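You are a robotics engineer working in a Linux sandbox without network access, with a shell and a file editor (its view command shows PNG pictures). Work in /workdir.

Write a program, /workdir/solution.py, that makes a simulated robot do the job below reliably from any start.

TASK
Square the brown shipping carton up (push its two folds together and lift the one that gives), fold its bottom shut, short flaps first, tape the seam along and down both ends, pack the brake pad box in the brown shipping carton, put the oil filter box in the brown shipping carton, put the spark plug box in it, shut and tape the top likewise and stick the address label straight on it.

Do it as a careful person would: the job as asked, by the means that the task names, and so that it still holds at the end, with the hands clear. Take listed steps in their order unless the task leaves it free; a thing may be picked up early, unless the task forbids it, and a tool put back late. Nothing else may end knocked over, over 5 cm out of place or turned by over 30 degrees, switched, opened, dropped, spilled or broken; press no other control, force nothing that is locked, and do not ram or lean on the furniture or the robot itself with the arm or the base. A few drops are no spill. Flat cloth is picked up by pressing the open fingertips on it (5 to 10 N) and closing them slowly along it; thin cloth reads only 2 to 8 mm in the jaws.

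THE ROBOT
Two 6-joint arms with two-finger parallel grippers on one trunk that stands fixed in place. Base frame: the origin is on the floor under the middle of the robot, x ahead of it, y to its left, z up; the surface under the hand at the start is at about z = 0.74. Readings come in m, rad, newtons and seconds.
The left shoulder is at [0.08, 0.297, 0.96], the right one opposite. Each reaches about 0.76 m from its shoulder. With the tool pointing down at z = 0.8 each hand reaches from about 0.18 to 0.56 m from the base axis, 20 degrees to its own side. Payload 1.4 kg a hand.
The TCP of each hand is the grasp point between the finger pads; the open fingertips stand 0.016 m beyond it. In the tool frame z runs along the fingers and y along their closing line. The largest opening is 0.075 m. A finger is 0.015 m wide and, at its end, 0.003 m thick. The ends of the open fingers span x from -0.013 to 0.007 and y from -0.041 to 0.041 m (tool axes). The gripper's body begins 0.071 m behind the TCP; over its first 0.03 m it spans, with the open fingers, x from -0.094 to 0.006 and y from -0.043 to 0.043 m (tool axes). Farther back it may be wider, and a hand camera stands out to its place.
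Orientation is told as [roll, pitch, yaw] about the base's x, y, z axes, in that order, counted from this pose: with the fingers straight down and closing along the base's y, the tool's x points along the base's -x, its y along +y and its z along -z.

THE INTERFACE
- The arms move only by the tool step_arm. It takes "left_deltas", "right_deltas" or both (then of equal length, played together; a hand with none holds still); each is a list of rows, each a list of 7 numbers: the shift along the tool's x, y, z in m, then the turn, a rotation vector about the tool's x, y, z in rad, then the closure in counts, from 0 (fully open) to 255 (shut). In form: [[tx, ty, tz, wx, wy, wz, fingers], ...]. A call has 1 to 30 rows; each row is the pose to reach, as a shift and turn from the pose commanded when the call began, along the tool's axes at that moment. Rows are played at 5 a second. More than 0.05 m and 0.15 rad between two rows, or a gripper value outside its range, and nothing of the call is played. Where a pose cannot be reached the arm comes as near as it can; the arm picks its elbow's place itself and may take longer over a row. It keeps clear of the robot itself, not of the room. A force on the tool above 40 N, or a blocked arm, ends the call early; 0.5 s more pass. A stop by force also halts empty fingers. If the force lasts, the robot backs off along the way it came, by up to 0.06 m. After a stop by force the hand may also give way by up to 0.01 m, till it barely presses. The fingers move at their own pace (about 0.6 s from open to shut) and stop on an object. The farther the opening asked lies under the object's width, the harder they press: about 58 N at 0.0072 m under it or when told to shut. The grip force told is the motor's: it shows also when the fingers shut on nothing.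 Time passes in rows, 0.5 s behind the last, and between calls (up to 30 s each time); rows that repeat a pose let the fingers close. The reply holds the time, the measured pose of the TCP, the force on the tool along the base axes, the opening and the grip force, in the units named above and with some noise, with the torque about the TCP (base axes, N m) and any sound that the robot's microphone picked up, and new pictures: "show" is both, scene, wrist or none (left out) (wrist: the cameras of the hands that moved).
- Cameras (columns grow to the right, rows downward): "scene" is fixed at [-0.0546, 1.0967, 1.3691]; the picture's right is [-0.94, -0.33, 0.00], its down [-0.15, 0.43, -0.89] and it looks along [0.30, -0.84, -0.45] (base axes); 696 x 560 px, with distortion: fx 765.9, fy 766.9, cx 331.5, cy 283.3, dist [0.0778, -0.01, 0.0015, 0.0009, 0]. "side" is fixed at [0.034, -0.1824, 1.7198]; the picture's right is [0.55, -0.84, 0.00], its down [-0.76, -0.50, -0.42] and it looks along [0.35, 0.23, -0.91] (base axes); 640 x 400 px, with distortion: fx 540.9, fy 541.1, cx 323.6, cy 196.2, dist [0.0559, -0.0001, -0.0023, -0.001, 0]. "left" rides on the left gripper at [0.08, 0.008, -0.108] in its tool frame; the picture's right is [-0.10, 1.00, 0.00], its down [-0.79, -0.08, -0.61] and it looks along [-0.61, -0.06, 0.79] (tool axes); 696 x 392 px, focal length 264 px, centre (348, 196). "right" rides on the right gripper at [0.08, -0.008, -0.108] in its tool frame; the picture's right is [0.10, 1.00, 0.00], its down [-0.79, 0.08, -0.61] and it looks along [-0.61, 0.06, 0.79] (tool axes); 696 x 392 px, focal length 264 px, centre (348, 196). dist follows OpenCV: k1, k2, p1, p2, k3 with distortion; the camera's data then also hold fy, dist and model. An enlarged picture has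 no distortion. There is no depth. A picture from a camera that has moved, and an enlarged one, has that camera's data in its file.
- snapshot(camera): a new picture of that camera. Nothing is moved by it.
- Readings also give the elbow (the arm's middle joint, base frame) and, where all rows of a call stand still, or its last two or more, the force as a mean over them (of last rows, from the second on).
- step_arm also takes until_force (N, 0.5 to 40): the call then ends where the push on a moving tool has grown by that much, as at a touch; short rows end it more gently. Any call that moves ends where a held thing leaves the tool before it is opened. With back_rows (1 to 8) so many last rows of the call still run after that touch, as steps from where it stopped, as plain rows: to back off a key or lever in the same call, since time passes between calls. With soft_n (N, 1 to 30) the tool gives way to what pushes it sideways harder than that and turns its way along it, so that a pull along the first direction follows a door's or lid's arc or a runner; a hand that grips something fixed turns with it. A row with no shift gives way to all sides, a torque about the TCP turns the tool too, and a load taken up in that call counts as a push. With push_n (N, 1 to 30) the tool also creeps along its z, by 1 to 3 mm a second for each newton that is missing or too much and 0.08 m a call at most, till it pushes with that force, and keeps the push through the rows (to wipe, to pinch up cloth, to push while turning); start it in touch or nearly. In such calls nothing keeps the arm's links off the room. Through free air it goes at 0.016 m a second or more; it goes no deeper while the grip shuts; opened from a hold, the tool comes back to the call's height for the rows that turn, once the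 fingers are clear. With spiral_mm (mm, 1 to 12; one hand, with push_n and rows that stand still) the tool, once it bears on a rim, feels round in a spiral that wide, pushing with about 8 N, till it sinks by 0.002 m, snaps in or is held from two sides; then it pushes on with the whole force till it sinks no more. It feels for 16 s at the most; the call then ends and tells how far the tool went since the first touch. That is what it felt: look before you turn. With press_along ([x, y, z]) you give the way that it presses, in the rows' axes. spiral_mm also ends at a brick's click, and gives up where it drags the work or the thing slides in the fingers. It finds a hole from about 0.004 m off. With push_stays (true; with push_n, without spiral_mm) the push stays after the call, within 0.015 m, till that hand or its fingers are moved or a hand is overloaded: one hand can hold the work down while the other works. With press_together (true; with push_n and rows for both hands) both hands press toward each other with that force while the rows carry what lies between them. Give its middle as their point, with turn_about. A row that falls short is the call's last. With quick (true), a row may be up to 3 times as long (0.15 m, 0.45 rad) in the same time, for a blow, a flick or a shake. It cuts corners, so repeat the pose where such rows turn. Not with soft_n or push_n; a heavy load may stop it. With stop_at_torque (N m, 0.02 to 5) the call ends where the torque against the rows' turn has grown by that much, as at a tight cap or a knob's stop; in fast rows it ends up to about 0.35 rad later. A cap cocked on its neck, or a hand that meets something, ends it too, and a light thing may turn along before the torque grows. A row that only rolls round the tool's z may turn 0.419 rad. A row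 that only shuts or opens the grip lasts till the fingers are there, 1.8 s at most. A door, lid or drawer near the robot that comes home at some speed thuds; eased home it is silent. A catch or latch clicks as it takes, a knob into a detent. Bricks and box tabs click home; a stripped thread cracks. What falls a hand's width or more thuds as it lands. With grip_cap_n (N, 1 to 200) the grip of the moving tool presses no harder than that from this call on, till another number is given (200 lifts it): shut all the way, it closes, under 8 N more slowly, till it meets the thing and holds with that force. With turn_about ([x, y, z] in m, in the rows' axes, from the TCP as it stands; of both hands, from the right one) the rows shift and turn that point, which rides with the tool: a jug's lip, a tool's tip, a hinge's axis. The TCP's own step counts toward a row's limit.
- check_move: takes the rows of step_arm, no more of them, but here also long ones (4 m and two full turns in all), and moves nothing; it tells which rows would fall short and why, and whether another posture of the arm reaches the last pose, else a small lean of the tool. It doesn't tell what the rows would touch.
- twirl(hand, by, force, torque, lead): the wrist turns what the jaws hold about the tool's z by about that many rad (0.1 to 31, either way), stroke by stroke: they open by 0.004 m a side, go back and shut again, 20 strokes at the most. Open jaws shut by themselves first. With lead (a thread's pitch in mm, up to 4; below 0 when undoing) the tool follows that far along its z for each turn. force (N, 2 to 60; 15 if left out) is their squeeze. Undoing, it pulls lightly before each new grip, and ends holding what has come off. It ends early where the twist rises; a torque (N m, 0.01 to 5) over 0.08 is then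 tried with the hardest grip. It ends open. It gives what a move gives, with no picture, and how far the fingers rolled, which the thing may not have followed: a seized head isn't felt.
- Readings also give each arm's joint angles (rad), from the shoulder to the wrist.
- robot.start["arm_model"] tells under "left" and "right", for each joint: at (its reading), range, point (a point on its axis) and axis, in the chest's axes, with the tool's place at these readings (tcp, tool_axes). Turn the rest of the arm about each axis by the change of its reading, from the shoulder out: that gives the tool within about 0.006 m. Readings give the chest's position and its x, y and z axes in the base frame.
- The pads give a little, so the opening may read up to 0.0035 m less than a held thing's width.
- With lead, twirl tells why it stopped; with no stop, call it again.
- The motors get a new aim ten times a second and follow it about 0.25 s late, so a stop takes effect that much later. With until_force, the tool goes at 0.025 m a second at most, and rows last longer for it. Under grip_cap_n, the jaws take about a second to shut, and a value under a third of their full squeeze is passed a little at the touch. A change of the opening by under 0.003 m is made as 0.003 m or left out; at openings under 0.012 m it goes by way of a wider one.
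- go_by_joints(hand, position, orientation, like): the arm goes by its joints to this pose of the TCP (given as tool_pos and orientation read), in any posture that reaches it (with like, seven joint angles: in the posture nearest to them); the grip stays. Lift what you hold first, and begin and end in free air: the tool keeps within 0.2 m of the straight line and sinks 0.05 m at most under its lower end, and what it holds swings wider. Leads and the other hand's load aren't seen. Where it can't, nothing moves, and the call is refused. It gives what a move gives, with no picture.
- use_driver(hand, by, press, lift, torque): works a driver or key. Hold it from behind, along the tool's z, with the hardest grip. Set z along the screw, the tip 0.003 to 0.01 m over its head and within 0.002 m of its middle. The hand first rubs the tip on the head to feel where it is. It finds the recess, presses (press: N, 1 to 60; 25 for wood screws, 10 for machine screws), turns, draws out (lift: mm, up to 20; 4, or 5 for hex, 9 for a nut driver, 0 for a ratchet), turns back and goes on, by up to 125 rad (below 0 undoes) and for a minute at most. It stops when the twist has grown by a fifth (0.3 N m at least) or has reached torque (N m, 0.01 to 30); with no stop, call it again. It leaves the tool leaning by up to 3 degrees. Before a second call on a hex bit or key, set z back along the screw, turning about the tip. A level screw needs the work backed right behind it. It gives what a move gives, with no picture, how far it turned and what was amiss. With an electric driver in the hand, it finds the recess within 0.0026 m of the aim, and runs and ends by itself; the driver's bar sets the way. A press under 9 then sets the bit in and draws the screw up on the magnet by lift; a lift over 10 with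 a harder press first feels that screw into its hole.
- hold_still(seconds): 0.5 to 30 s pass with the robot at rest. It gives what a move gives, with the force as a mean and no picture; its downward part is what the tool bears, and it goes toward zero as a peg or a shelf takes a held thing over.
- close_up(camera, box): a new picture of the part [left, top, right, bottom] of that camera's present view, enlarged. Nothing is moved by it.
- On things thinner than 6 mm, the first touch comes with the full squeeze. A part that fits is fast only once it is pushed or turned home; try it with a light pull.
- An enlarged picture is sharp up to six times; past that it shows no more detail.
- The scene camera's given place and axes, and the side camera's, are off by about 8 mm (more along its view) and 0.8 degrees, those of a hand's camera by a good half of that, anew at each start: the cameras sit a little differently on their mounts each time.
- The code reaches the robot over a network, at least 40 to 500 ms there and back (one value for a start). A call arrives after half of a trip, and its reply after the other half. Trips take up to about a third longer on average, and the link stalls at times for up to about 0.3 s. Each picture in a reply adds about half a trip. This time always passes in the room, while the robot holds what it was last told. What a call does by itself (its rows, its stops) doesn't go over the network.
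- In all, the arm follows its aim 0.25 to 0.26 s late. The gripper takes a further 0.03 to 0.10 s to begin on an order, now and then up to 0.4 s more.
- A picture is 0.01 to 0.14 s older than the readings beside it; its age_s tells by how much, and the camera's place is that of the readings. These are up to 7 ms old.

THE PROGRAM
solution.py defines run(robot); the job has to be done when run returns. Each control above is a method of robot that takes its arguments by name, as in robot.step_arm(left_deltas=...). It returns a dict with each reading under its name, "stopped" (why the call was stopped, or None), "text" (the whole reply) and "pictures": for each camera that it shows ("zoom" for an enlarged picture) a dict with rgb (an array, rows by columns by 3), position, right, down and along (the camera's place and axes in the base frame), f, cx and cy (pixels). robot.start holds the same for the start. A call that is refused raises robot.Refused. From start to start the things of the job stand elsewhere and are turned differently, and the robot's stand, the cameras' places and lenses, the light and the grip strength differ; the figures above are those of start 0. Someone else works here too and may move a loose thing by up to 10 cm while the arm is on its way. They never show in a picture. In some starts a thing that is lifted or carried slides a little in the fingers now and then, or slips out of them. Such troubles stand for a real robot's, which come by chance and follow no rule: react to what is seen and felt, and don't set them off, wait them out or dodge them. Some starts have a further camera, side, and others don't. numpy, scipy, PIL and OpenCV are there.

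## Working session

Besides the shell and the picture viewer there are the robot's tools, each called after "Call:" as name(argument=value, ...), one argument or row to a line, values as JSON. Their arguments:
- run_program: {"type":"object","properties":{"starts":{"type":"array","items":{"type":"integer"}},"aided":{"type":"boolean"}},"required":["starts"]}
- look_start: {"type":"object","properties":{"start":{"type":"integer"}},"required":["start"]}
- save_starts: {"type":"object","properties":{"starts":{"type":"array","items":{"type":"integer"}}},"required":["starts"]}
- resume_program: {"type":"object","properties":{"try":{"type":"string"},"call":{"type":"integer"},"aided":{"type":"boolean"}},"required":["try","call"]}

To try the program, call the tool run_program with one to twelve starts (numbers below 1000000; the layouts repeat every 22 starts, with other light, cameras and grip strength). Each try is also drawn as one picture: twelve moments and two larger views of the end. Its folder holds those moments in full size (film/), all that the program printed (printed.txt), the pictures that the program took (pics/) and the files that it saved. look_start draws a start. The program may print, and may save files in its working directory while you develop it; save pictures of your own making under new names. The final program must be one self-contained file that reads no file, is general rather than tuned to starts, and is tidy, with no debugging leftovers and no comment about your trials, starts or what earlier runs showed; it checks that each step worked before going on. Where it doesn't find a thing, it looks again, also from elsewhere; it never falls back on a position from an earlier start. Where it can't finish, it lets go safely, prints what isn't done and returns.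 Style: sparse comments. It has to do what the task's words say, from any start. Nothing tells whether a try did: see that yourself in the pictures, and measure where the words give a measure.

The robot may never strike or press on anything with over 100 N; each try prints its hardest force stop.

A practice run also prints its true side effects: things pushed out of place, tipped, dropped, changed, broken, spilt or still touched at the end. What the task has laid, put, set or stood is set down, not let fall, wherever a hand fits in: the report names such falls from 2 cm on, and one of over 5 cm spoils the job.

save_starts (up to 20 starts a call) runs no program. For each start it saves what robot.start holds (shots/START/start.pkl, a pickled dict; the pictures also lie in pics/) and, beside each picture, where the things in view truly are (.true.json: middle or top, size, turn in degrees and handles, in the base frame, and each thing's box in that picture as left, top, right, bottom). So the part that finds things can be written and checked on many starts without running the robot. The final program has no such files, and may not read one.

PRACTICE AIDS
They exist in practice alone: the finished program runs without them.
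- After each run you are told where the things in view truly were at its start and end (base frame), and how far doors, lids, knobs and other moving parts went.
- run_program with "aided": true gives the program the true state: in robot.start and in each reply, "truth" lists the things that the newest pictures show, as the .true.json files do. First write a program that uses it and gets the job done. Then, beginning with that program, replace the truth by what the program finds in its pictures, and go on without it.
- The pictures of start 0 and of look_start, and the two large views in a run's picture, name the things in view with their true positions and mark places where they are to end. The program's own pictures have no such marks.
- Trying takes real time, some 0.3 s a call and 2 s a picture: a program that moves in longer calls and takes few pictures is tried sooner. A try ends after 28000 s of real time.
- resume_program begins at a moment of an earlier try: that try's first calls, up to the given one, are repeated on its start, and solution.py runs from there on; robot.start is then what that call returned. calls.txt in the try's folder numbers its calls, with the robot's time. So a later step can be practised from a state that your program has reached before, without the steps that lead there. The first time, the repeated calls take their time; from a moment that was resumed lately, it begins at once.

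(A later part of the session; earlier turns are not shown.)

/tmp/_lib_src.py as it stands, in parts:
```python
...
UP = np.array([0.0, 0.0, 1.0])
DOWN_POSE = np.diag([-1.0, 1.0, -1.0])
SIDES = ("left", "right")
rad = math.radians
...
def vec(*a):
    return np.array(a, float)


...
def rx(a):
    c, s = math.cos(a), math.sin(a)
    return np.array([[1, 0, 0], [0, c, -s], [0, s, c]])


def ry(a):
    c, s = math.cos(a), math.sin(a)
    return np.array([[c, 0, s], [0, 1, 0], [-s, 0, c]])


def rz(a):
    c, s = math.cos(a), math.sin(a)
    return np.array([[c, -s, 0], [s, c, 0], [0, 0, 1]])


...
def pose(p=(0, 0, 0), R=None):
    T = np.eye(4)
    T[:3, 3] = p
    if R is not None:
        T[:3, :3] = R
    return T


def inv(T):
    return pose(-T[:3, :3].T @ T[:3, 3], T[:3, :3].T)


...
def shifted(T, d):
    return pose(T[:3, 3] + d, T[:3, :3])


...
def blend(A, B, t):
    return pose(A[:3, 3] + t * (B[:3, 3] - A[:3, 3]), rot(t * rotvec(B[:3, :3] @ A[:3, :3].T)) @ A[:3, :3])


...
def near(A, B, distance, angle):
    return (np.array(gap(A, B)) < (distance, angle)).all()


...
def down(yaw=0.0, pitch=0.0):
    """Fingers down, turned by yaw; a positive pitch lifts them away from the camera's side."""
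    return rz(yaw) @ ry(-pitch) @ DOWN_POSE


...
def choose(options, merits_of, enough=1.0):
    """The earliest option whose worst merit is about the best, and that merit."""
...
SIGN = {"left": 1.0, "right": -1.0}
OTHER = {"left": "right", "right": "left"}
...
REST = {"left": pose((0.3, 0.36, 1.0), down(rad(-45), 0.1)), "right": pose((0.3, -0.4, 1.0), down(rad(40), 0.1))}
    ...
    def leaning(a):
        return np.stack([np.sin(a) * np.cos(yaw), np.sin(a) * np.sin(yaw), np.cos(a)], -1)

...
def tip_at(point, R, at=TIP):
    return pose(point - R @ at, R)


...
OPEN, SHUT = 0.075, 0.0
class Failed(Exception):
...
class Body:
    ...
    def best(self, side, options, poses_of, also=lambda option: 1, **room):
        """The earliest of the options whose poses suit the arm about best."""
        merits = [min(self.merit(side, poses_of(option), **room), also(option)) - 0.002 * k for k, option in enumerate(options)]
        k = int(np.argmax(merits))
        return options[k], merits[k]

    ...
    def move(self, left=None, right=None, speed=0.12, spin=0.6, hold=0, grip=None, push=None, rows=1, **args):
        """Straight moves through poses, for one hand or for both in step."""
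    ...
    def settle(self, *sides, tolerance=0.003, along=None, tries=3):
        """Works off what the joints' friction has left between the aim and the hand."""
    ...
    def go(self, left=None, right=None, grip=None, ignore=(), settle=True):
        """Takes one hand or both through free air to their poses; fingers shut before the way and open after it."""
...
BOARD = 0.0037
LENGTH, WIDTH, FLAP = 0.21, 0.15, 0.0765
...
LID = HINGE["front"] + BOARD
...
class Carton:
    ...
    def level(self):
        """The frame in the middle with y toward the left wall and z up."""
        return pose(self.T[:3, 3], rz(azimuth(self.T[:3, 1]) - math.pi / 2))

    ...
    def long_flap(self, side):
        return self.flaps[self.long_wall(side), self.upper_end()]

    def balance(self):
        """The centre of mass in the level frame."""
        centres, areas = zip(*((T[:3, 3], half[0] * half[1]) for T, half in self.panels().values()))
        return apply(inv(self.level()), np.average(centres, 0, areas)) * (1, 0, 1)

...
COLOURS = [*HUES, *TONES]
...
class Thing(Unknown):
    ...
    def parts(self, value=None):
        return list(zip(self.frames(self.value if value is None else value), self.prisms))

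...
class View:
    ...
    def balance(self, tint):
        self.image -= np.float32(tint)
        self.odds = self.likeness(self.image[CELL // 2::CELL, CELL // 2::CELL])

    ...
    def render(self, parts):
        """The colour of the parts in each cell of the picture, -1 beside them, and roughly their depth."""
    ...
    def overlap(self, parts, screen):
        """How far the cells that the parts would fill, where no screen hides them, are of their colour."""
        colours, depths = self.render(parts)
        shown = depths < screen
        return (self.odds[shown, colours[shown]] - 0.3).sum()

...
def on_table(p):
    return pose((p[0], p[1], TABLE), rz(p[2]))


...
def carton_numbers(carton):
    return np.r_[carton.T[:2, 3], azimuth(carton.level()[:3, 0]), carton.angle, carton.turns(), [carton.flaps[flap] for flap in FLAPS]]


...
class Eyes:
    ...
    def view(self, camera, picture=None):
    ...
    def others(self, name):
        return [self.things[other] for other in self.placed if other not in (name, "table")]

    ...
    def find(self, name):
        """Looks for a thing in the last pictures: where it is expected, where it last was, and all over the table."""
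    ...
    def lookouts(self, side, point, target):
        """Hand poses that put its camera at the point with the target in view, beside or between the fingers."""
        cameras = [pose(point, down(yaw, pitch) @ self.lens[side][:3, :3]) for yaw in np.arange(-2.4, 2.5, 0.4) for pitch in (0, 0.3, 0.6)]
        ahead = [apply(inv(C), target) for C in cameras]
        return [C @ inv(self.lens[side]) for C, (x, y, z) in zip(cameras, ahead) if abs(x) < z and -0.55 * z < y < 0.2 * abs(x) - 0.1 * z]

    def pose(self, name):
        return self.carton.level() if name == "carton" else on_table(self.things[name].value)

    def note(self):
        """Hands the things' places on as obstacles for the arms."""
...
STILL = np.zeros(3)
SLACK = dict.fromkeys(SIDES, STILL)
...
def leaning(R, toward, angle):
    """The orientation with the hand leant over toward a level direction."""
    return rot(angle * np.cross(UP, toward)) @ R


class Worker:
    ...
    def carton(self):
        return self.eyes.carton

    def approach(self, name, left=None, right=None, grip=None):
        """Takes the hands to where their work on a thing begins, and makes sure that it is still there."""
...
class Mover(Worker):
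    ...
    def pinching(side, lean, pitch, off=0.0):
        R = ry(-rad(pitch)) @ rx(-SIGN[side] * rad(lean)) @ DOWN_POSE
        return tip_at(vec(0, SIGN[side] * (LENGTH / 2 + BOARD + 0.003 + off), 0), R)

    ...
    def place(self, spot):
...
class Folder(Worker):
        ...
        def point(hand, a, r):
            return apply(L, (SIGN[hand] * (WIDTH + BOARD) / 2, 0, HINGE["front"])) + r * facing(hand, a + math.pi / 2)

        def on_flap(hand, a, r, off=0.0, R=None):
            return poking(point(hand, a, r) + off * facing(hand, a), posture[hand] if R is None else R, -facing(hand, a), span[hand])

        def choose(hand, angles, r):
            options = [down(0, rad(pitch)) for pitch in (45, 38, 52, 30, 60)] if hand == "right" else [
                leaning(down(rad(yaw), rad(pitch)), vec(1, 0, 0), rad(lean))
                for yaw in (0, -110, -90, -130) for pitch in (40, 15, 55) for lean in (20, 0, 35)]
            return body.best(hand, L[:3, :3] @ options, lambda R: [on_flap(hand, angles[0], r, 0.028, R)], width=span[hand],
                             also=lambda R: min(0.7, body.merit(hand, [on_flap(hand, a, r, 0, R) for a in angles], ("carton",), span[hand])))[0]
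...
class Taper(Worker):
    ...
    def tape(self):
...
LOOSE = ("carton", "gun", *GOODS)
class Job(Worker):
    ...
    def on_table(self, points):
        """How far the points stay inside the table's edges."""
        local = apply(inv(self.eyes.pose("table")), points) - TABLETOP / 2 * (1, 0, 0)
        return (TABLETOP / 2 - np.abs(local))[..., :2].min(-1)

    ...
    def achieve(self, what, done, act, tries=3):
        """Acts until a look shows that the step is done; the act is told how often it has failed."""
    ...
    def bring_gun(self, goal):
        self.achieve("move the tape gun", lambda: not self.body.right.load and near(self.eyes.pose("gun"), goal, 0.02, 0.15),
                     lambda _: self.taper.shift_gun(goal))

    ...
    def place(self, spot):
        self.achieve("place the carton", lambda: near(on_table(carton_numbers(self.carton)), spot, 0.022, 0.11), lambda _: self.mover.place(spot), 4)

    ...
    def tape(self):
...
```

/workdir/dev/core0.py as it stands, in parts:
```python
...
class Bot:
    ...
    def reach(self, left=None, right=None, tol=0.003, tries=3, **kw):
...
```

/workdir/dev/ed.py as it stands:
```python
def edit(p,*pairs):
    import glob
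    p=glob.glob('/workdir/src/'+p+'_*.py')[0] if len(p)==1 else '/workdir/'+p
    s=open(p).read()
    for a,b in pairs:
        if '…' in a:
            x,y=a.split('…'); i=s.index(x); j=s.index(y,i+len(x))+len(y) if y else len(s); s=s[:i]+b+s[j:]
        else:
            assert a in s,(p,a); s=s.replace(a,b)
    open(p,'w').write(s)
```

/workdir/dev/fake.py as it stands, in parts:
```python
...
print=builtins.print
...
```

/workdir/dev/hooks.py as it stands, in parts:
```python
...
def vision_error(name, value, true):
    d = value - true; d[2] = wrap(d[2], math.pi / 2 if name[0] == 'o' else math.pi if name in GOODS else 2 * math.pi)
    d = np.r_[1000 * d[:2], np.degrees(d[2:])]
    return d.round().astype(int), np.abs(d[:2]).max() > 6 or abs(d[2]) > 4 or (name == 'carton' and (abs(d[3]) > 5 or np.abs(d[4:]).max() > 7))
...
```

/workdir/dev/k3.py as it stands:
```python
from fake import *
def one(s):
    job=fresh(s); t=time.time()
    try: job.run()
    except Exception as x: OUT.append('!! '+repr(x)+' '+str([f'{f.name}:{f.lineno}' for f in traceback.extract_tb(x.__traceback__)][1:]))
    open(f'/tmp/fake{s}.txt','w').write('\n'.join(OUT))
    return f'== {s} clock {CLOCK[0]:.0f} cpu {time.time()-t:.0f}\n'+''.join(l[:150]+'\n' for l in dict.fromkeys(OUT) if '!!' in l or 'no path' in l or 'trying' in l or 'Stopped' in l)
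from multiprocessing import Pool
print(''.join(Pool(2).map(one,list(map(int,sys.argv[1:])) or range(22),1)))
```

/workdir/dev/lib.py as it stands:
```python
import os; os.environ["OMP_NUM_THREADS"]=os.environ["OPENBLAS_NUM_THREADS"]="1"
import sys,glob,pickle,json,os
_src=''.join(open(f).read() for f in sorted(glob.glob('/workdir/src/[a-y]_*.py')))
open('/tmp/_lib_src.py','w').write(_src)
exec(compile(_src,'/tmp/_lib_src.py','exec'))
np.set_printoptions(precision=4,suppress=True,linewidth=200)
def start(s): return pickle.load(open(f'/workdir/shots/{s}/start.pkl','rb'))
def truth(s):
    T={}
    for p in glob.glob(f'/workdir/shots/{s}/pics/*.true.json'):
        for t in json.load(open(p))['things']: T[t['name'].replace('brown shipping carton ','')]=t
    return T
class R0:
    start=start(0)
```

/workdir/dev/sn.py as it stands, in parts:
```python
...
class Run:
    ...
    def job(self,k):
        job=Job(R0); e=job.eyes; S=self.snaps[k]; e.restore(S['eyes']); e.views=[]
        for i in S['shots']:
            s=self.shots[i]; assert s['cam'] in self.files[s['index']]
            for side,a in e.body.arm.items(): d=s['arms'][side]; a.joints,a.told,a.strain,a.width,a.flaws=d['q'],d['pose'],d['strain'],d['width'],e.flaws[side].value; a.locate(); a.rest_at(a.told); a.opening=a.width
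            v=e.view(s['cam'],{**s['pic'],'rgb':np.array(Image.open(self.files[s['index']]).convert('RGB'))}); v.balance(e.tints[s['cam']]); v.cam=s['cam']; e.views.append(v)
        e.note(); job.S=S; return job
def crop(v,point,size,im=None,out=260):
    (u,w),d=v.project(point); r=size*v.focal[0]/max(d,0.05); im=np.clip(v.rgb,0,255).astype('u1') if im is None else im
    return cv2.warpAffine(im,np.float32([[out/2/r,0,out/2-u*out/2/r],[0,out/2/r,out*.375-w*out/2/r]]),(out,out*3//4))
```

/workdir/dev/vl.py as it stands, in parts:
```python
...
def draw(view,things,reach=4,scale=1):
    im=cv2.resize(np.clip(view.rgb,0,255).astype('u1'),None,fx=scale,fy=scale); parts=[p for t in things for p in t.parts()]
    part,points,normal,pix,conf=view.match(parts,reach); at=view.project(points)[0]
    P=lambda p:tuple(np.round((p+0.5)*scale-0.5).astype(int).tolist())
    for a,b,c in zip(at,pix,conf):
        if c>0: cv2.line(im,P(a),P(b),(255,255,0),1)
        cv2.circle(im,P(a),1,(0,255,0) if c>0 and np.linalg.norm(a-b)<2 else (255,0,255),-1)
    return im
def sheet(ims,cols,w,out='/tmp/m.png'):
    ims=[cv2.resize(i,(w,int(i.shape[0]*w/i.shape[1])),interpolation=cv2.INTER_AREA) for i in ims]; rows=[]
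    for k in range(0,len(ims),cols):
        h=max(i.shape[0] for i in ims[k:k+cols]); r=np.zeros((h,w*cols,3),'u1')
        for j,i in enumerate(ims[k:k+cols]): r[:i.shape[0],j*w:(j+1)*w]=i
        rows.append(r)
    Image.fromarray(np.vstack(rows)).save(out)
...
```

```bash
cd /workdir; sed -n 104,134p src/b_arm.py; f() { sed -n "/MARK 1._fold\|MARK 2._place/,/held/p" runs/053_start$1/out.txt | head -$2 | sed 's/ turn=.*FL/ FL/; s/ lt=[0-9]* rt=[0-9]*//; s/  */ /g' | cut -c1-170; }; f 13 60 | grep "fold \|flat\|back\|BAD\|MARK"
```

```text
FINGER = np.array([(-0.006, 0.003, 0.013, 0.003), (0.003, 0.003, 0.013, 0.003),
                   (-0.008, 0.004, 0.003, 0.004), (0.002, 0.004, 0.003, 0.004),
                   (-0.009, 0.006, -0.01, 0.006), (0, 0.006, -0.01, 0.006),
                   (-0.012, 0.009, -0.024, 0.009), (-0.003, 0.009, -0.024, 0.009),
                   (-0.018, 0.013, -0.04, 0.013), (-0.007, 0.013, -0.04, 0.013),
                   (-0.035, 0.016, -0.056, 0.016), (-0.01, 0.016, -0.056, 0.016)]
                  + [(x, y, -0.068, 0.011) for x in (-0.083, -0.06, -0.035, -0.005) for y in (0.011, 0.028)])
PALM = np.array([(x, y, -0.084, 0.014) for x in np.linspace(-0.08, -0.008, 4) for y in np.linspace(-0.032, 0.032, 4)]
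                + [(-OFFSET, 0, z, 0.032) for z in (-0.115, -0.145, -0.175)]
                + [(-0.083, 0, -0.11, 0.015), (0.087, 0, -0.117, 0.025)]
                + [(x, 0, -0.126, 0.009) for x in (0.005, 0.025, 0.045, 0.065)])
FIXED = {"table": (pose((0.8, 0, TABLE - 0.5)), vec(0.7, 1.2, 0.5)),
         "platform": (pose((-0.05, 0, 0.845)), vec(0.215, 0.44, 0.035)),
         "post": (pose((-0.02, 0, 1.3)), vec(0.05, 0.05, 0.45)),
         "left base": (pose((0.06, 0.3, 0.93)), vec(0.055, 0.05, 0.07)),
         "right base": (pose((0.06, -0.3, 0.93)), vec(0.055, 0.05, 0.07))}


def hand_balls(width):
    finger = FINGER + (0, width / 2, 0, 0)
    return np.vstack([finger, finger * (1, -1, 1, 1), PALM])


def poking(point, R, way, width=0.0):
    """The tool pose whose fingertips meet, at this point, a surface that lies across the way."""
    balls = hand_balls(width)
    balls = balls[balls[:, 2] > 0.01]
    weights = np.exp(balls[:, :3] @ (way @ R) / 0.002)
    return tip_at(point - 0.003 * way, R, weights @ balls[:, :3] / weights.sum())


MARK 18_fold 558 t 763.9
MARK 19_place 577 t 787.1
#591 fold 13 f=6.5 r=0.056 give=-0.003 le=[ 1 4 -5] re=[ 2 -2 -2]: th=88 ft=15 bt=9 c=[439 -63 792] yaw=56 FL=[7 5 1] FR=[-8 -6 1]
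#592 fold 23 f=6.8 r=0.055 give=-0.001 le=[ 1 4 -4] re=[ 4 -2 0]: th=88 ft=26 bt=11 c=[439 -63 792] yaw=56 FL=[10 4 2] FR=[-8 -7 1]
#593 fold 33 f=7.0 r=0.054 give=-0.001 le=[ 1 5 -4] re=[ 5 -2 0]: th=88 ft=35 bt=11 c=[439 -63 792] yaw=56 FL=[6 5 4] FR=[-7 -5 2]
#594 fold 49 f=6.1 r=0.053 give=-0.001 le=[-1 2 -7] re=[ 5 -1 0]: th=88 ft=52 bt=11 c=[439 -63 792] yaw=56 FL=[4 5 6] FR=[-7 -6 1]
#595 fold 66 f=5.2 r=0.051 give=-0.000 le=[ 0 5 -7] re=[ 5 -2 0]: th=88 ft=69 bt=11 c=[439 -63 792] yaw=56 FL=[2 3 7] FR=[-7 -4 0]
#597 flat le=[ 3 -2 0] re=[3 0 3]: th=88 ft=90 c=[439 -63 792] yaw=56 FL=[ 0 1 11] FR=[4 2 0]
#599 back le=[ 5 -1 -2] re=[5 0 5]: th=88 ft=51 c=[439 -63 792] yaw=56 FL=[ 0 -1 -2] FR=[4 2 0]
MARK 20_fold 603 t 822.7
#614 fold 21 f=5.6 r=0.063 give=-0.001 le=[-2 -2 -3] re=[ 4 -1 1]: th=88 ft=72 bt=23 c=[439 -62 792] yaw=55 FL=[3 3 6] FR=[-7 -6 2]
#615 fold 34 f=5.2 r=0.063 give=0.000 le=[-1 -1 -4] re=[4 0 1]: th=88 ft=72 bt=36 c=[439 -62 792] yaw=55 FL=[2 4 6] FR=[-7 -7 2]
#616 fold 45 f=5.2 r=0.059 give=0.000 le=[-2 -1 -4] re=[ 3 -3 1]: th=88 ft=72 bt=48 c=[439 -62 792] yaw=55 FL=[4 2 6] FR=[-6 -8 4]
#617 fold 57 f=5.1 r=0.057 give=-0.000 le=[-2 -1 -5] re=[ 3 -3 0]: th=88 ft=72 bt=60 c=[439 -62 792] yaw=55 FL=[-1 3 5] FR=[-6 -6 4]
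#618 fold 68 f=5.1 r=0.054 give=0.001 le=[-1 -1 -3] re=[ 2 -4 0]: th=88 ft=72 bt=71 c=[439 -62 792] yaw=55 FL=[0 2 4] FR=[-1 -4 6]
#620 flat le=[ 2 -1 3] re=[ 3 -4 3]: th=88 ft=51 bt=90 c=[439 -62 792] yaw=55 FL=[-1 -2 -2] FR=[ 1 -4 14]
#622 back le=[ 5 -1 3] re=[5 1 6]: th=88 ft=51 bt=51 c=[439 -62 792] yaw=55 FL=[ 0 -1 -3] FR=[3 2 1]
BAD 59 #626 carton 0.57 0 1 0 0 0 8 8 0 0 0 0 0 0 1s
MARK 21_fold 626 t 848.3
MARK 25_place 784 t 1069.6
MARK 26_stick 837 t 1146.0
```

```bash
cd /workdir; g() { sed -n "$2p" runs/053_start$1/out.txt | sed 's/ turn=.*FL/ FL/; s/  */ /g; s/np.float64//g' | cut -c1-175; }; grep "^spot" runs/053_start14/out.txt; g 14 40,66; echo; g 9 150,166 | grep -v "^#"; grep "back \|held" runs/053_start9/out.txt | sed 's/ turn=.*//'
```

```text
spot turn [0.39 0.02] 0 [1.  1.  1.  0.7 0.8]
spot squa [0.38 0.1 ] 0 [1.  1.  1.  1.  0.8 1. ]
spot tapi [ 0.42 -0.12] 40 [1.  0.6 1.  0.5 1.  1.  1.  1.  0.6 1.  0.7 0.8]
spot stat [ 0.35 -0.62] 35 [1. 1. 1.]
see 13 #139 carton 0.84 -1 0 0 0 0 0 0 0 0 0 0 0 0 1s
see 14 #150 carton 0.93 0 0 0 0 0 0 0 0 0 0 0 0 0 1s
MARK 02_slide 150 t 189.7
see 15 #158 carton 0.84 1 0 0 0 0 0 0 0 0 0 0 0 0 1s
#165 open f=8 aim=2 angle=3.0 reach=-0.003 left=0.000 le=[ 7 0 14] re=[-3 3 2]: th=2 c=[373 23 746] yaw=-0 FL=[0 7 2] FR=[-5 -9 5]
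#166 open f=12 aim=5 angle=5.3 reach=-0.003 left=0.001 le=[ 7 1 14] re=[-3 3 0]: th=2 c=[373 23 749] yaw=-0 FL=[0 8 3] FR=[ 0 -8 -4]
#167 open f=15 aim=8 angle=8.6 reach=-0.004 left=0.000 le=[ 6 0 14] re=[-5 4 0]: th=7 c=[372 24 753] yaw=-1 FL=[ 0 12 3] FR=[ 0 -13 -2]
#168 open f=18 aim=13 angle=12.2 reach=-0.004 left=0.001 le=[ 6 1 14] re=[-12 3 -4]: th=10 c=[368 24 757] yaw=-1 FL=[-1 15 2] FR=[ -2 -15 -3]
#169 open f=14 aim=19 angle=17.2 reach=-0.003 left=0.001 le=[ 7 1 15] re=[-12 2 -5]: th=15 c=[368 26 764] yaw=-2 FL=[-1 10 3] FR=[ 1 -12 -3]
#170 open f=12 aim=26 angle=24.4 reach=-0.003 left=0.001 le=[ 7 1 14] re=[-12 0 -6]: th=22 c=[368 29 772] yaw=-2 FL=[1 8 1] FR=[ -1 -11 -2]
#171 open f=12 aim=36 angle=34.8 reach=-0.002 left=0.001 le=[ 7 1 14] re=[-11 0 -3]: th=33 c=[368 35 784] yaw=-2 FL=[2 8 2] FR=[ -1 -11 0]
#172 open f=12 aim=46 angle=45.4 reach=-0.001 left=0.001 le=[ 7 1 14] re=[-11 -1 -2]: th=44 c=[369 44 795] yaw=-2 FL=[-1 8 2] FR=[ -1 -11 4]
#173 open f=12 aim=57 angle=58.4 reach=0.000 left=0.001 le=[ 7 1 14] re=[-10 3 2]: th=57 c=[369 56 806] yaw=-2 FL=[0 6 3] FR=[ -2 -10 8]
 STOP 177 stopped in row 6 (right hand): the force on the tool passed its limit at 40 N (the reading
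trying to square the carton: stopped in row 6 (right hand): the force on the tool passed its limit at 40 N (the readings are from after the stop); the commanded pose is now th
see 16 #185 carton 0.59 1 -3 1 -3 0 0 0 0 0 0 0 0 0 1s
MARK 03_square 185 t 234.8
turn by 90.0 0.3748985297525173
{'left': ((34, 68), (0.38228658440027813)), 'right': ((34, 68), (0.3748985297525173))}
see 17 #191 carton 0.67 1 0 0 0 0 0 0 0 0 0 0 0 0 1s
the carton has moved
turn by 85.41633763895341 0.3717520042413566
{'left': ((40, 62), (0.46596638211956926)), 'right': ((40, 62), (0.3717520042413566))}
see 18 #198 carton 0.83 2 0 0 0 0 0 0 0 0 0 0 0 0 1s
#200 pinched le=[-3 -2 -1] re=[ 1 1 -2]: th=81 c=[370 128 818] yaw=-5 FL=[-1 4 0] FR=[ 1 -3 0]
#202 carried -0.001 le=[-4 -2 3] re=[5 0 4]: th=86 c=[362 98 873] yaw=-2 FL=[-1 5 -4] FR=[ 0 -5 -4]
#203 carried -0.002 le=[-6 -3 0] re=[ 4 1 -2]: th=86 c=[365 55 898] yaw=1 FL=[-5 5 -2] FR=[-5 -6 -2]

BAD 31 #378 carton 0.68 -1 -1 0 0 0 0 0 0 0 37 -47 0 0 1s
shift gun 1.0
gun in hand 32 0.51 [-0.001 0. -0.002 0.002 0.006 0.01 ] roller err [ 1. 2. -4.]
see 33 #395 gun 0.67 -1 1 0 0s
BAD 34 #399 carton 0.69 -1 0 0 0 0 0 0 0 0 38 -52 0 0 1s
MARK 09_move 399 t 511.3
inspect left 0.8 [0.2988 0.0968 0.9472]
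inspect right -2.0896713543391026 [ 0.5294 -0.1425 0.8965]
see 35 #406 carton 0.65 0 -1 0 1 0 0 0 0 0 -1 -3 0 0 1s
redder [-- 19.0 20.0 19.0 18.0 16.0 18.0]
MARK 10_tape 406 t 528.5
{'left': ((34, 45), 1.0), 'right': ((34, 68), -2.2977871888234285)}
trying to place the carton: the hands cannot reach the carton's ends
#191 back le=[ 1 -1 -2] re=[ 0  4 -2]: th=89 lb=90 rb=89 c=[376  17 866] yaw=-3
#234 back le=[6 0 8] re=[3 1 3]: th=87 bb=51 lb=90 rb=90 c=[445 -39 866] yaw=57
#255 back le=[ 3 -2  2] re=[2 5 6]: th=87 fb=2 bb=51 lb=90 rb=89 c=[487  17 866] yaw=58
#276 back le=[4 1 8] re=[-2  4  4]: th=87 fb=2 bb=51 lb=90 rb=90 c=[507  44 866] yaw=59
#299 back le=[ 5  0 11] re=[2 3 4]: th=87 fb=51 bb=51 lb=90 rb=90 c=[513  48 866] yaw=58
#326 held le=[ 2 -2  4] re=[ 0  0 -4]: th=87 fb=90 bb=90 lb=90 rb=90 c=[514  48 866] yaw=58
```

```bash
cd /workdir/dev; python3 lg.py ../runs/053_start14 173 180 left right carton | cut -c1-330; sed -n '/^def climb/,$p' ../src/e_vision.py; sed -n '/    def balance/,/    def sample/p' ../src/e_vision.py | head -20
```

```text
173 step t=219.2 n=2 | l tip=[0.38  0.206 0.742] e=[ 7  1 14] F=[0 6 3] w=0.0 g=40.7 | r tip=[ 0.363 -0.089  0.869] e=[-10   3   2] F=[ -2 -10   8] w=0.0 g=39.2 | brown shi [0.37, 0.098, 0.742] y-92.0 t0  
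174 step t=221.4 n=8 | l tip=[0.381 0.205 0.743] e=[ 7  1 15] F=[0 4 1] w=0.0 g=40.4 | r tip=[ 0.366 -0.002  0.894] e=[-6  7  3] F=[-4 -6 10] w=0.0 g=39.5 | brown shi [0.37, 0.096, 0.743] y-92.0 t1  
175 step t=223.7 n=8 | l tip=[0.394 0.387 0.916] e=[21 12 15] F=[-4 -4 -1] w=0.0 g=41.1 | r tip=[0.367 0.002 0.894] e=[-6 11  3] F=[-3 -4  8] w=0.0 g=38.7 | brown shi [0.37, 0.096, 0.742] y-92.0 t0  
176 step t=225.6 n=6 | l tip=[0.386 0.383 0.915] e=[13  9 15] F=[-4 -3  0] w=0.0 g=41.4 | r tip=[0.366 0.067 0.875] e=[-7 13 -3] F=[-3  0  7] w=0.0 g=39.1 | brown shi [0.37, 0.096, 0.742] y-92.0 t0  
177 step t=227.3 n=8 | l tip=[0.386 0.383 0.915] e=[13  9 15] F=[ 0  0 -1] w=0.0 g=40.7 | r tip=[0.36  0.06  0.823] e=[-12 -54  -2] F=[2 3 3] w=0.0 g=39.4 | brown shi [0.368, 0.092, 0.742] y-92.0 t0  stopped in row 6 (right hand): the force on the tool passed 
178 go_b t=228.2 n=0 | l tip=[0.386 0.383 0.915] e=[13  9 15] F=[ 0  0 -1] w=0.0 g=40.4 | r tip=[0.36  0.06  0.823] e=[0 0 0] F=[0 0 1] w=0.0 g=39.6 | brown shi [0.368, 0.092, 0.742] y-92.0 t0  
179 step t=231.0 n=11 | l tip=[0.386 0.383 0.915] e=[13  9 15] F=[0 0 0] w=0.0 g=41.0 | r tip=[0.358 0.059 0.878] e=[-1 -1 -5] F=[ 0 -1 -3] w=0.0 g=39.5 | brown shi [0.371, 0.139, 0.742] y-95.0 t0  
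180 go_b t=231.9 n=0 | l tip=[0.386 0.383 0.915] e=[13  9 15] F=[-1 -1  0] w=0.0 g=41.0 | r tip=[0.358 0.058 0.878] e=[-2 -1 -6] F=[ 0  0 -3] w=0.0 g=39.3 | brown shi [0.371, 0.139, 0.742] y-95.0 t0  
def climb(views, thing, seeds, steps, others=()):
    """From the best of the seeds, the numbers at which the thing's silhouettes cover the most of its colour."""
    screens = [np.minimum(view.cover, view.render([part for other in others for part in other.parts()])[1]) for view in views]

    def scored(value):
        parts = thing.parts(value)
        return sum(view.overlap(parts, screen) for view, screen in zip(views, screens)), tuple(value)
    best = max(map(scored, seeds))
    moves = np.diag(steps)[np.flatnonzero(steps)]
    for scale in (1, 0.5, 0.25):
        for _ in range(8):
            before = best
            for move in scale * moves:
                better = max(scored(best[1] + move), scored(best[1] - move))
                best = better if better[0] > best[0] + 0.001 * abs(best[0]) else best
            if best is before:
                break
    return np.array(best[1])
    def balance(self, tint):
        self.image -= np.float32(tint)
        self.odds = self.likeness(self.image[CELL // 2::CELL, CELL // 2::CELL])

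    def table_pixels(self):
        pixels, depth = self.project(np.stack([*np.mgrid[0.25:0.8:0.01, -0.6:0.5:0.01], np.full((55, 110), TABLE)], -1))
        return self.sample(pixels)[self.visible(pixels, depth)]

    @property
    def T(self):
        values = [u.value for u in self.unknowns]
        key = np.concatenate(values).tobytes()
        if key != self.known[0]:
            self.known = key, self.where(*values)
        return self.known[1]

    def project(self, points, T=None):
        local = apply(inv(self.T if T is None else T), points)
        return local[..., :2] / np.maximum(local[..., 2:], 1e-3) * self.focal + self.centre, local[..., 2]
```

```bash
cd /workdir/dev; cat > /tmp/e.py <<'E'
import sys; sys.path.insert(0,'/workdir/dev')
from ed import edit
edit('h',('''    def pinching(side, lean, pitch, off=0.0):…        extra = 0.0
''','''    def pinching(side, lean, pitch, half):
        R = ry(-rad(pitch)) @ rx(-SIGN[side] * rad(lean)) @ DOWN_POSE
        return tip_at(vec(0, SIGN[side] * (half + BOARD + 0.003), 0), R)

    def best_pinch(self, side, frames, ignore=(), half=LENGTH / 2):
        return self.body.best(side, self.PINCHES, lambda o: [F @ self.pinching(side, *o, half + 0.01) for F in frames],
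                              ignore=("carton", *ignore), width=0)

    def carry(self, L, legs, half=LENGTH / 2, force=6.5):
        """Pinches the carton between both hands along the y of a frame and leads that along the legs; tells whether it held."""
        body = self.body
        chosen = {side: self.best_pinch(side, [L, *itertools.chain(*legs)], half=half) for side in SIDES}
        print(chosen, half)  # dev
        if min(merit for _, merit in chosen.values()) < 0:
            raise Failed("the hands cannot reach the carton's sides")
        extra = 0.0
'''),('*chosen[side][0], off + extra)','*chosen[side][0], half + off + extra)'),
('''    def place(self, spot):…            self.carton.T = goal @ inv(L) @ self.carton.T
            self.eyes.note()

    def slide''','''    def place(self, spot):
        """Carries the carton by its ends or its sides to the spot, or as far toward it as the hands reach."""
        L = self.carton.level()

        def way(goal, turn, lift):
            pinch = pose(self.carton.balance() + 0.012 * UP, rz(turn))
            air = [shifted(blend(L, goal, t) @ pinch, lift * UP) for t in np.linspace(0, 1, 5)]
            return {"frames": [L @ pinch, *air, shifted(goal @ pinch, -0.002 * UP)], "half": WIDTH / 2 if turn else LENGTH / 2}
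        goals = [blend(L, pose((*spot[:2, 3], L[2, 3]), spot[:3, :3]), share) for share in (1, 0.7, 0.5, 0.3)]
        option, _ = choose(itertools.product(goals, (0, -math.pi / 2), (0.014, 0.03)),
                           lambda option: (self.best_pinch(side, **way(*option))[1] for side in SIDES), 0.25)
        frames, half = way(*option).values()
        if self.carry(frames[0], [frames[1:4], frames[4:6], frames[6:]], half):
            self.carton.T = option[0] @ inv(L) @ self.carton.T
            self.eyes.note()

    def slide'''))
edit('i',('''        """One hand folds the long flap on its side…        def facing''','''        """One hand folds the long flap on its side. The other backs the carton on the opposite flap or, once that is folded, on its hinge."""
        body, L, mate = self.body, self.carton.level(), OTHER[side]
        span = {"left": SHUT, "right": 0.06}
        angle, backed = self.carton.long_flap(side), self.carton.long_flap(mate)
        radius, low = 0.064, np.interp(backed, (0, rad(45)), (0.044, 0.022))
        on_hinge = mate == "left" and backed > rad(35)

        def facing'''),
('''        def choose(hand, angles, r):…        for _ in range(12):
            aim, slant = angle + rad(14), min(backed, rad(50))
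''','''        def backing(off=0.0, R=None):
            R = posture[mate] if R is None else R
            if on_hinge:
                return tip_at(point(mate, 0, 0) + off * facing(mate, rad(35)), R, vec(-0.004, -0.012, -0.008))
            return on_flap(mate, backed + rad(8) * (off == 0), low, off, R)

        def best_posture(hand, clear, working):
            if hand == "right":
                options = [down(0, rad(pitch)) for pitch in (45, 38, 52, 30, 60)]
            else:
                ranges = ((-90, -105, -75), (25, 12, 38, 50), (-15, -8)) if on_hinge else ((0, -110, -90, -130), (40, 15, 55), (20, 0, 35))
                options = [leaning(down(rad(yaw), rad(pitch)), vec(1, 0, 0), rad(lean)) for yaw, pitch, lean in itertools.product(*ranges)]
            R, merit = body.best(hand, L[:3, :3] @ options, lambda R: [clear(R)], width=span[hand],
                                 also=lambda R: min(0.7, body.merit(hand, working(R), ("carton",), span[hand])))
            print('posture', hand, (R[:, 2] @ L[:3, :3]).round(2), round(merit, 2))  # dev
            return R
        posture = {side: best_posture(side, lambda R: on_flap(side, angle, radius, 0.028, R), lambda R: [on_flap(side, a, radius, 0, R) for a in (angle, 0.8, 1.57)]),
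                   mate: best_posture(mate, lambda R: backing(0.028, R), lambda R: [backing(0, R)])}
        self.approach("carton", **{side: on_flap(side, angle, radius, 0.025), mate: backing(0.025)}, grip=span)
        body.move(**{side: on_flap(side, angle, radius, 0.006), mate: backing(0.006)}, speed=0.05, hold=1)
        body.settle(*SIDES, along=UP)
        angle, slant, force, give = angle + rad(6), rad(35) if on_hinge else min(backed + rad(8), rad(50)), 6.0, STILL
        body.move(**{side: on_flap(side, angle, radius), mate: backing()}, speed=0.05)
        for _ in range(12):
            aim = angle + rad(14)
'''),
('''TIP)) @ L[:3, 0] - 0.002 * SIGN[side]) * L[:3, 0]''','''TIP)) @ facing(mate, slant) / math.cos(slant) + 0.002) * facing(mate, 0)'''),
('''            if angle > rad(62) or radius < 0.04:
                break
        L = shifted(L, give)
        if radius > 0.04 and angle > rad(62):''','''            slipped = not 0.04 < radius < FLAP or np.linalg.norm(give) > 0.02
            if slipped or angle > rad(62):
                break
        L = shifted(L, give)
        if not slipped and angle > rad(62):'''),
('{mate: on_flap(mate, backed, low, 0.02)}, hold=12','{mate: backing(0.02)}, hold=12'),
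('mate: on_flap(mate, backed, low, 0.02)}, push=SLACK','mate: backing(0.02)}, push=SLACK'),
('mate: on_flap(mate, backed, low, 0.05)}','mate: backing(0.05)}'))
edit('g',('''            view.balance(tint)

    def sight''','''            view.balance(tint)
            view.odds[..., COLOURS.index("card")] += view.odds[..., COLOURS.index("tape")]

    def sight'''))
edit('j',('''            goals[side], merit = body.best…        body.go(**goals''','''            T, merit = choose([T for point in options for T in self.eyes.lookouts(side, point, target)], lambda T: [body.merit(side, [T], width=OPEN)], 0.8)
            goals[side] = T if merit > 0.1 else REST[side]
        body.go(**goals'''))
edit('l',('(-0.032, 0, LID)','(-0.024, 0.004, LID)'))
edit('y',('''self.mover.best_pinch("left", frames, LOOSE)[0], 0.015)''','''self.mover.best_pinch("left", frames, LOOSE)[0], LENGTH / 2 + 0.015)'''),
('''    def place(self, spot):…    def shut(self):
''','''    def place(self, spot, slack=1.0):
        def act(_):
            if self.body.right.load == "gun":
                self.bring_gun(self.gun_station)
            self.mover.place(spot)
        self.achieve("place the carton", lambda: near(on_table(carton_numbers(self.carton)), spot, 0.022 * slack, 0.11 * slack), act, 5)

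    def shut(self):
        def fold_long(_):
            self.place(self.tape_spot, 1.5)
            self.folder.fold_long(side)
'''),('lambda _: self.folder.fold_long(side))','fold_long, 4)'),
('''        self.achieve("tape the seam", done, lambda _: self.taper.tape())''','''
        def act(_):
            self.place(self.tape_spot, 1.5)
            self.taper.tape()
        self.achieve("tape the seam", done, act)'''))
E
python3 /tmp/e.py; python3 k3.py 2 14 16 9 5 6; grep -h "^posture" /tmp/fake{2,14,16,5,6}.txt | paste - - - - | cut -c1-200
```

```text
== 2 clock 813 cpu 23
== 14 clock 832 cpu 28
== 16 clock 852 cpu 29
  no path left 0.0s start spark plug box 0.038 goal other arm -0.051 slack 0.69
== 9 clock 807 cpu 10
== 5 clock 835 cpu 20
  !! unreachable right [ 0.5213 -0.2118  0.821 ] -0.01 ['act', 'place', 'carry']
== 6 clock 826 cpu 16

posture left [-0.47 -0.6  -0.64] 0.68	posture right [ 0.71  0.   -0.71] 0.7	posture right [ 0.71  0.   -0.71] 0.7	posture left [ 0.23 -0.42 -0.88] 0.7
posture left [-0.47 -0.6  -0.64] 0.68	posture right [ 0.71  0.   -0.71] 0.7	posture right [ 0.71  0.   -0.71] 0.7	posture left [ 0.23 -0.42 -0.88] 0.7
posture left [-0.46 -0.77 -0.44] 0.67	posture right [ 0.71 -0.   -0.71] 0.7	posture right [ 0.71 -0.   -0.71] 0.7	posture left [ 0.2  -0.62 -0.76] 0.69
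posture left [-0.47 -0.6  -0.64] 0.68	posture right [ 0.71 -0.   -0.71] 0.7	posture right [ 0.71 -0.   -0.71] 0.7	posture left [ 0.23 -0.42 -0.88] 0.7
posture left [-0.47 -0.6  -0.64] 0.68	posture right [ 0.71 -0.   -0.71] 0.7	posture right [ 0.71 -0.   -0.71] 0.7	posture left [ 0.23 -0.42 -0.88] 0.7
posture left [-0.47 -0.6  -0.64] 0.68	posture right [ 0.71 -0.   -0.71] 0.7	posture right [ 0.71 -0.   -0.71] 0.7	posture left [ 0.23 -0.42 -0.88] 0.7
posture left [-0.47 -0.6  -0.64] 0.68	posture right [ 0.71 -0.   -0.71] 0.7	posture right [ 0.71 -0.   -0.71] 0.7	posture left [ 0.2  -0.62 -0.76] 0.69
posture left [-0.47 -0.6  -0.64] 0.68	posture right [ 0.71 -0.   -0.71] 0.7	posture right [ 0.71 -0.   -0.71] 0.7	posture left [ 0.23 -0.42 -0.88] 0.7
posture left [-0.46 -0.77 -0.44] 0.67	posture right [ 0.71 -0.   -0.71] 0.7	posture right [ 0.71 -0.   -0.71] 0.7	posture left [ 0.17 -0.77 -0.62] 0.69
posture left [-0.46 -0.77 -0.44] 0.67	posture right [ 0.71 -0.   -0.71] 0.7	posture right [ 0.71 -0.   -0.71] 0.7	posture left [ 0.2  -0.62 -0.76] 0.69
```

```bash
cd /workdir/dev; cat > v1.py <<'E'
"""Replays the finds of runs offline: python3 v1.py 053_start9[:k,k] ..."""
from sn import *
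def one(a):
    name,_,ks=a.partition(':'); R=Run(name); out=[]; n=0
    for k in map(int,ks.split(',')) if ks else range(len(R.snaps)):
        for what,true in R.snaps[k]['finds'][:1]:
            if true is None: continue
            e=R.job(k).eyes; before=carton_numbers(e.carton); ok=e.find(what); d,bad=vision_error(what,e.things[what].value,true); n+=1
            if bad or not ok or ks: out.append(f"{name}:{k} #{R.snaps[k]['n']} {what} {e.share:.2f} err {' '.join(map(str,d))}"+(f" true {np.degrees(true[5:]).round().astype(int)} prior {np.degrees(before[5:]).round().astype(int)}" if what=='carton' else ''))
    return '\n'.join(out+[f'{name}: {n} finds'])
from multiprocessing import Pool
print('\n'.join(Pool(2).map(one,sys.argv[1:],1)))
E
python3 v1.py 053_start{9,13,14,2,16}; sed -n '/    def render/,/^def climb/p' ../src/e_vision.py | grep -v "^$" | sed -n '/def overlap/,/def likeness/p;/^def fit/,$p'
```

```text
053_start9:31 #378 carton 0.68 err 0 0 0 0 0 0 0 0 0 37 -47 0 0 true [ 1  1  0  0 90 90 90 90] prior [ 1  1  0  0 90 90 90 90]
053_start9:34 #399 carton 0.69 err 0 0 0 0 0 0 0 0 0 38 -52 0 0 true [ 1  1  0  0 90 90 90 90] prior [ 1  1  0  0 90 90 90 90]
053_start9: 42 finds
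053_start13:28 #297 carton 0.68 err 0 0 0 0 0 0 0 0 0 8 0 0 0 true [ 1  2  0  0 51 51 90 89] prior [ 1  2  0  0 51 51 90 89]
053_start13:44 #467 carton 0.69 err 0 0 0 0 0 0 0 0 12 0 0 0 0 true [  1   1 -24 -24  90  90  90  90] prior [  1   1 -24 -24  90  90  90  90]
053_start13:47 #496 carton 0.66 err 0 0 0 0 0 0 0 1 44 0 0 0 0 true [ -1   1 -24 -23  90  90  90  90] prior [ -1   1 -24 -23  90  90  90  90]
053_start13:59 #626 carton 0.57 err 0 0 0 0 0 8 8 0 0 0 0 0 0 true [51 51 89 89 90 90 90 90] prior [51 50 89 89 90 90 90 90]
053_start13:62 #660 carton 0.70 err 0 0 0 0 0 16 -3 0 0 0 0 0 0 true [90 90 90 90 90 90 90 90] prior [90 90 90 90 90 90 90 90]
053_start13:66 #721 carton 0.76 err 0 0 0 0 0 -1 11 0 0 0 0 0 0 true [90 90 90 90 90 90 90 90] prior [90 90 90 90 90 90 90 90]
053_start13: 73 finds
053_start14:23 #246 carton 0.76 err 0 0 0 0 0 0 0 0 0 0 -1 8 12 true [ 1  1  0  0 -1  0 91 88] prior [  1   1   0   0  -1   0  99 100]
053_start14:27 #290 carton 0.60 err -6 9 0 9 0 0 0 0 0 0 -8 0 2 true [ 0  2  0  1  1 52 91 89] prior [ 0  2  0  1 50 51 91 91]
053_start14:29 #311 carton 0.44 err 0 0 0 0 0 0 -4 0 0 6 39 0 0 true [ 1  6  0  1  1 51 91 88] prior [ 0  2  0  1  1 52 91 89]
053_start14: 35 finds
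053_start2:14 #167 carton 0.32 err 1 0 0 0 0 0 0 0 0 0 0 0 0 true [0 0 0 0 0 0 0 0] prior [0 0 0 0 0 0 0 0]
053_start2: 31 finds
053_start16: 39 finds
    def overlap(self, parts, screen):
        """How far the cells that the parts would fill, where no screen hides them, are of their colour."""
        colours, depths = self.render(parts)
        shown = depths < screen
        return (self.odds[shown, colours[shown]] - 0.3).sum()
    def sample(self, pixels):
        return cv2.remap(self.image, np.float32(pixels), None, cv2.INTER_LINEAR, borderMode=cv2.BORDER_REPLICATE)
    @staticmethod
    def likeness(values):
def fit(views, things, free, reaches):
    """Adjusts the free unknowns until the things' edges lie on the pictures'."""
    starts = np.cumsum([0] + [len(u.value) for u in free])
    columns = {id(u): slice(a, b) for u, a, b in zip(free, starts, starts[1:])}
    owner = np.concatenate([[k] * len(thing.prisms) for k, thing in enumerate(things)])
    for reach in reaches:
        parts = [part for thing in things for part in thing.parts()]
        found = [view.match(parts, math.ceil(reach)) for view in views]
        undo = np.linalg.inv([T for T, _ in parts])
        for scale in (reach / 2, reach / 3, reach / 4):
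            moved = np.array([T for thing in things for T in thing.frames(thing.value)]) @ undo
            motion = np.zeros((len(parts), 6, starts[-1]))
            for k, thing in enumerate(things):
                if id(thing) in columns:
                    motion[owner == k, :, columns[id(thing)]] = twists(thing.frames, thing.value)
            normal_matrix = block_diag(*(u.trust for u in free))
            pull = normal_matrix @ np.concatenate([u.mean - u.value for u in free])
            seen = np.zeros((len(things), len(views), 2))
            for v, (view, (part, points, normal, pixels, confidence)) in enumerate(zip(views, found)):
                T, points = view.T, (moved[part, :3, :3] @ points[..., None])[..., 0] + moved[part, :3, 3]
                at, depth = view.project(points)
                miss = ((pixels - at) * normal).sum(1)
                slope = np.c_[normal * view.focal, -(normal * (at - view.centre)).sum(1)] / depth[:, None] @ T[:3, :3].T
                lever = np.c_[slope, np.cross(points, slope)]
                J = np.einsum("ni,nij->nj", lever, motion[part])
                values = [u.value for u in view.unknowns]
                for k, u in enumerate(view.unknowns):
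                    if id(u) in columns:
                        J[:, columns[id(u)]] -= lever @ twists(lambda p: [view.where(*values[:k], p, *values[k + 1:])], u.value)[0]
                weight = confidence / (1 + (miss / max(scale, 0.8)) ** 2) ** 2 / max(scale, 1.5) ** 2
                normal_matrix += J.T @ (J * weight[:, None])
                pull += J.T @ (miss * weight)
                np.add.at(seen[:, v], owner[part], np.c_[(confidence > 0) & (np.abs(miss) < 2), np.ones(len(part))])
            step = np.linalg.solve(normal_matrix, pull)
            for u in free:
                u.value = u.value + step[columns[id(u)]]
    covariance = np.linalg.inv(normal_matrix)
    for u in free:
        u.covariance = covariance[columns[id(u)], columns[id(u)]]
    for thing, counts in zip(things, seen):
        thing.seen = counts
def climb(views, thing, seeds, steps, others=()):
```

```bash
cd /workdir/dev; cat > v2.py <<'E'
"""Shows finds: python3 v2.py 053_start9:31 ..."""
from sn import *
ims=[]
for a in sys.argv[1:]:
    name,k=a.split(':'); R=Run(name); k=int(k); e=R.job(k).eyes; what,true=R.snaps[k]['finds'][0]; e.find(what); things=e.others(None); t=e.things[what]
    ims+=[crop(v,e.pose(what)[:3,3]+0.03*UP,0.22,draw(v,things),out=340) for v in e.views]
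    if true is not None:
        screens=[np.minimum(v.cover,v.render([p for o in e.others(what) for p in o.parts()])[1]) for v in e.views]
        print(a,[[round(float(v.overlap(t.parts(x),s))) for v,s in zip(e.views,screens)] for x in (t.value,true)])
sheet(ims,4,340)
E
python3 v2.py 053_start9:31 053_start13:47 053_start13:62 053_start14:27 053_start14:29
```

```text
053_start9:31 [[399, 0, 13, 189], [374, 0, 13, 193]]
053_start13:47 [[593, 150, 641, 54], [603, 151, 574, 54]]
053_start13:62 [[509, 0, 2004, 154], [511, 0, 2004, 153]]
053_start14:27 [[681, 1158, 1995, 180], [687, 1087, 1985, 192]]
053_start14:29 [[606, 1120, 1101, 90], [603, 1077, 1103, 90]]
```

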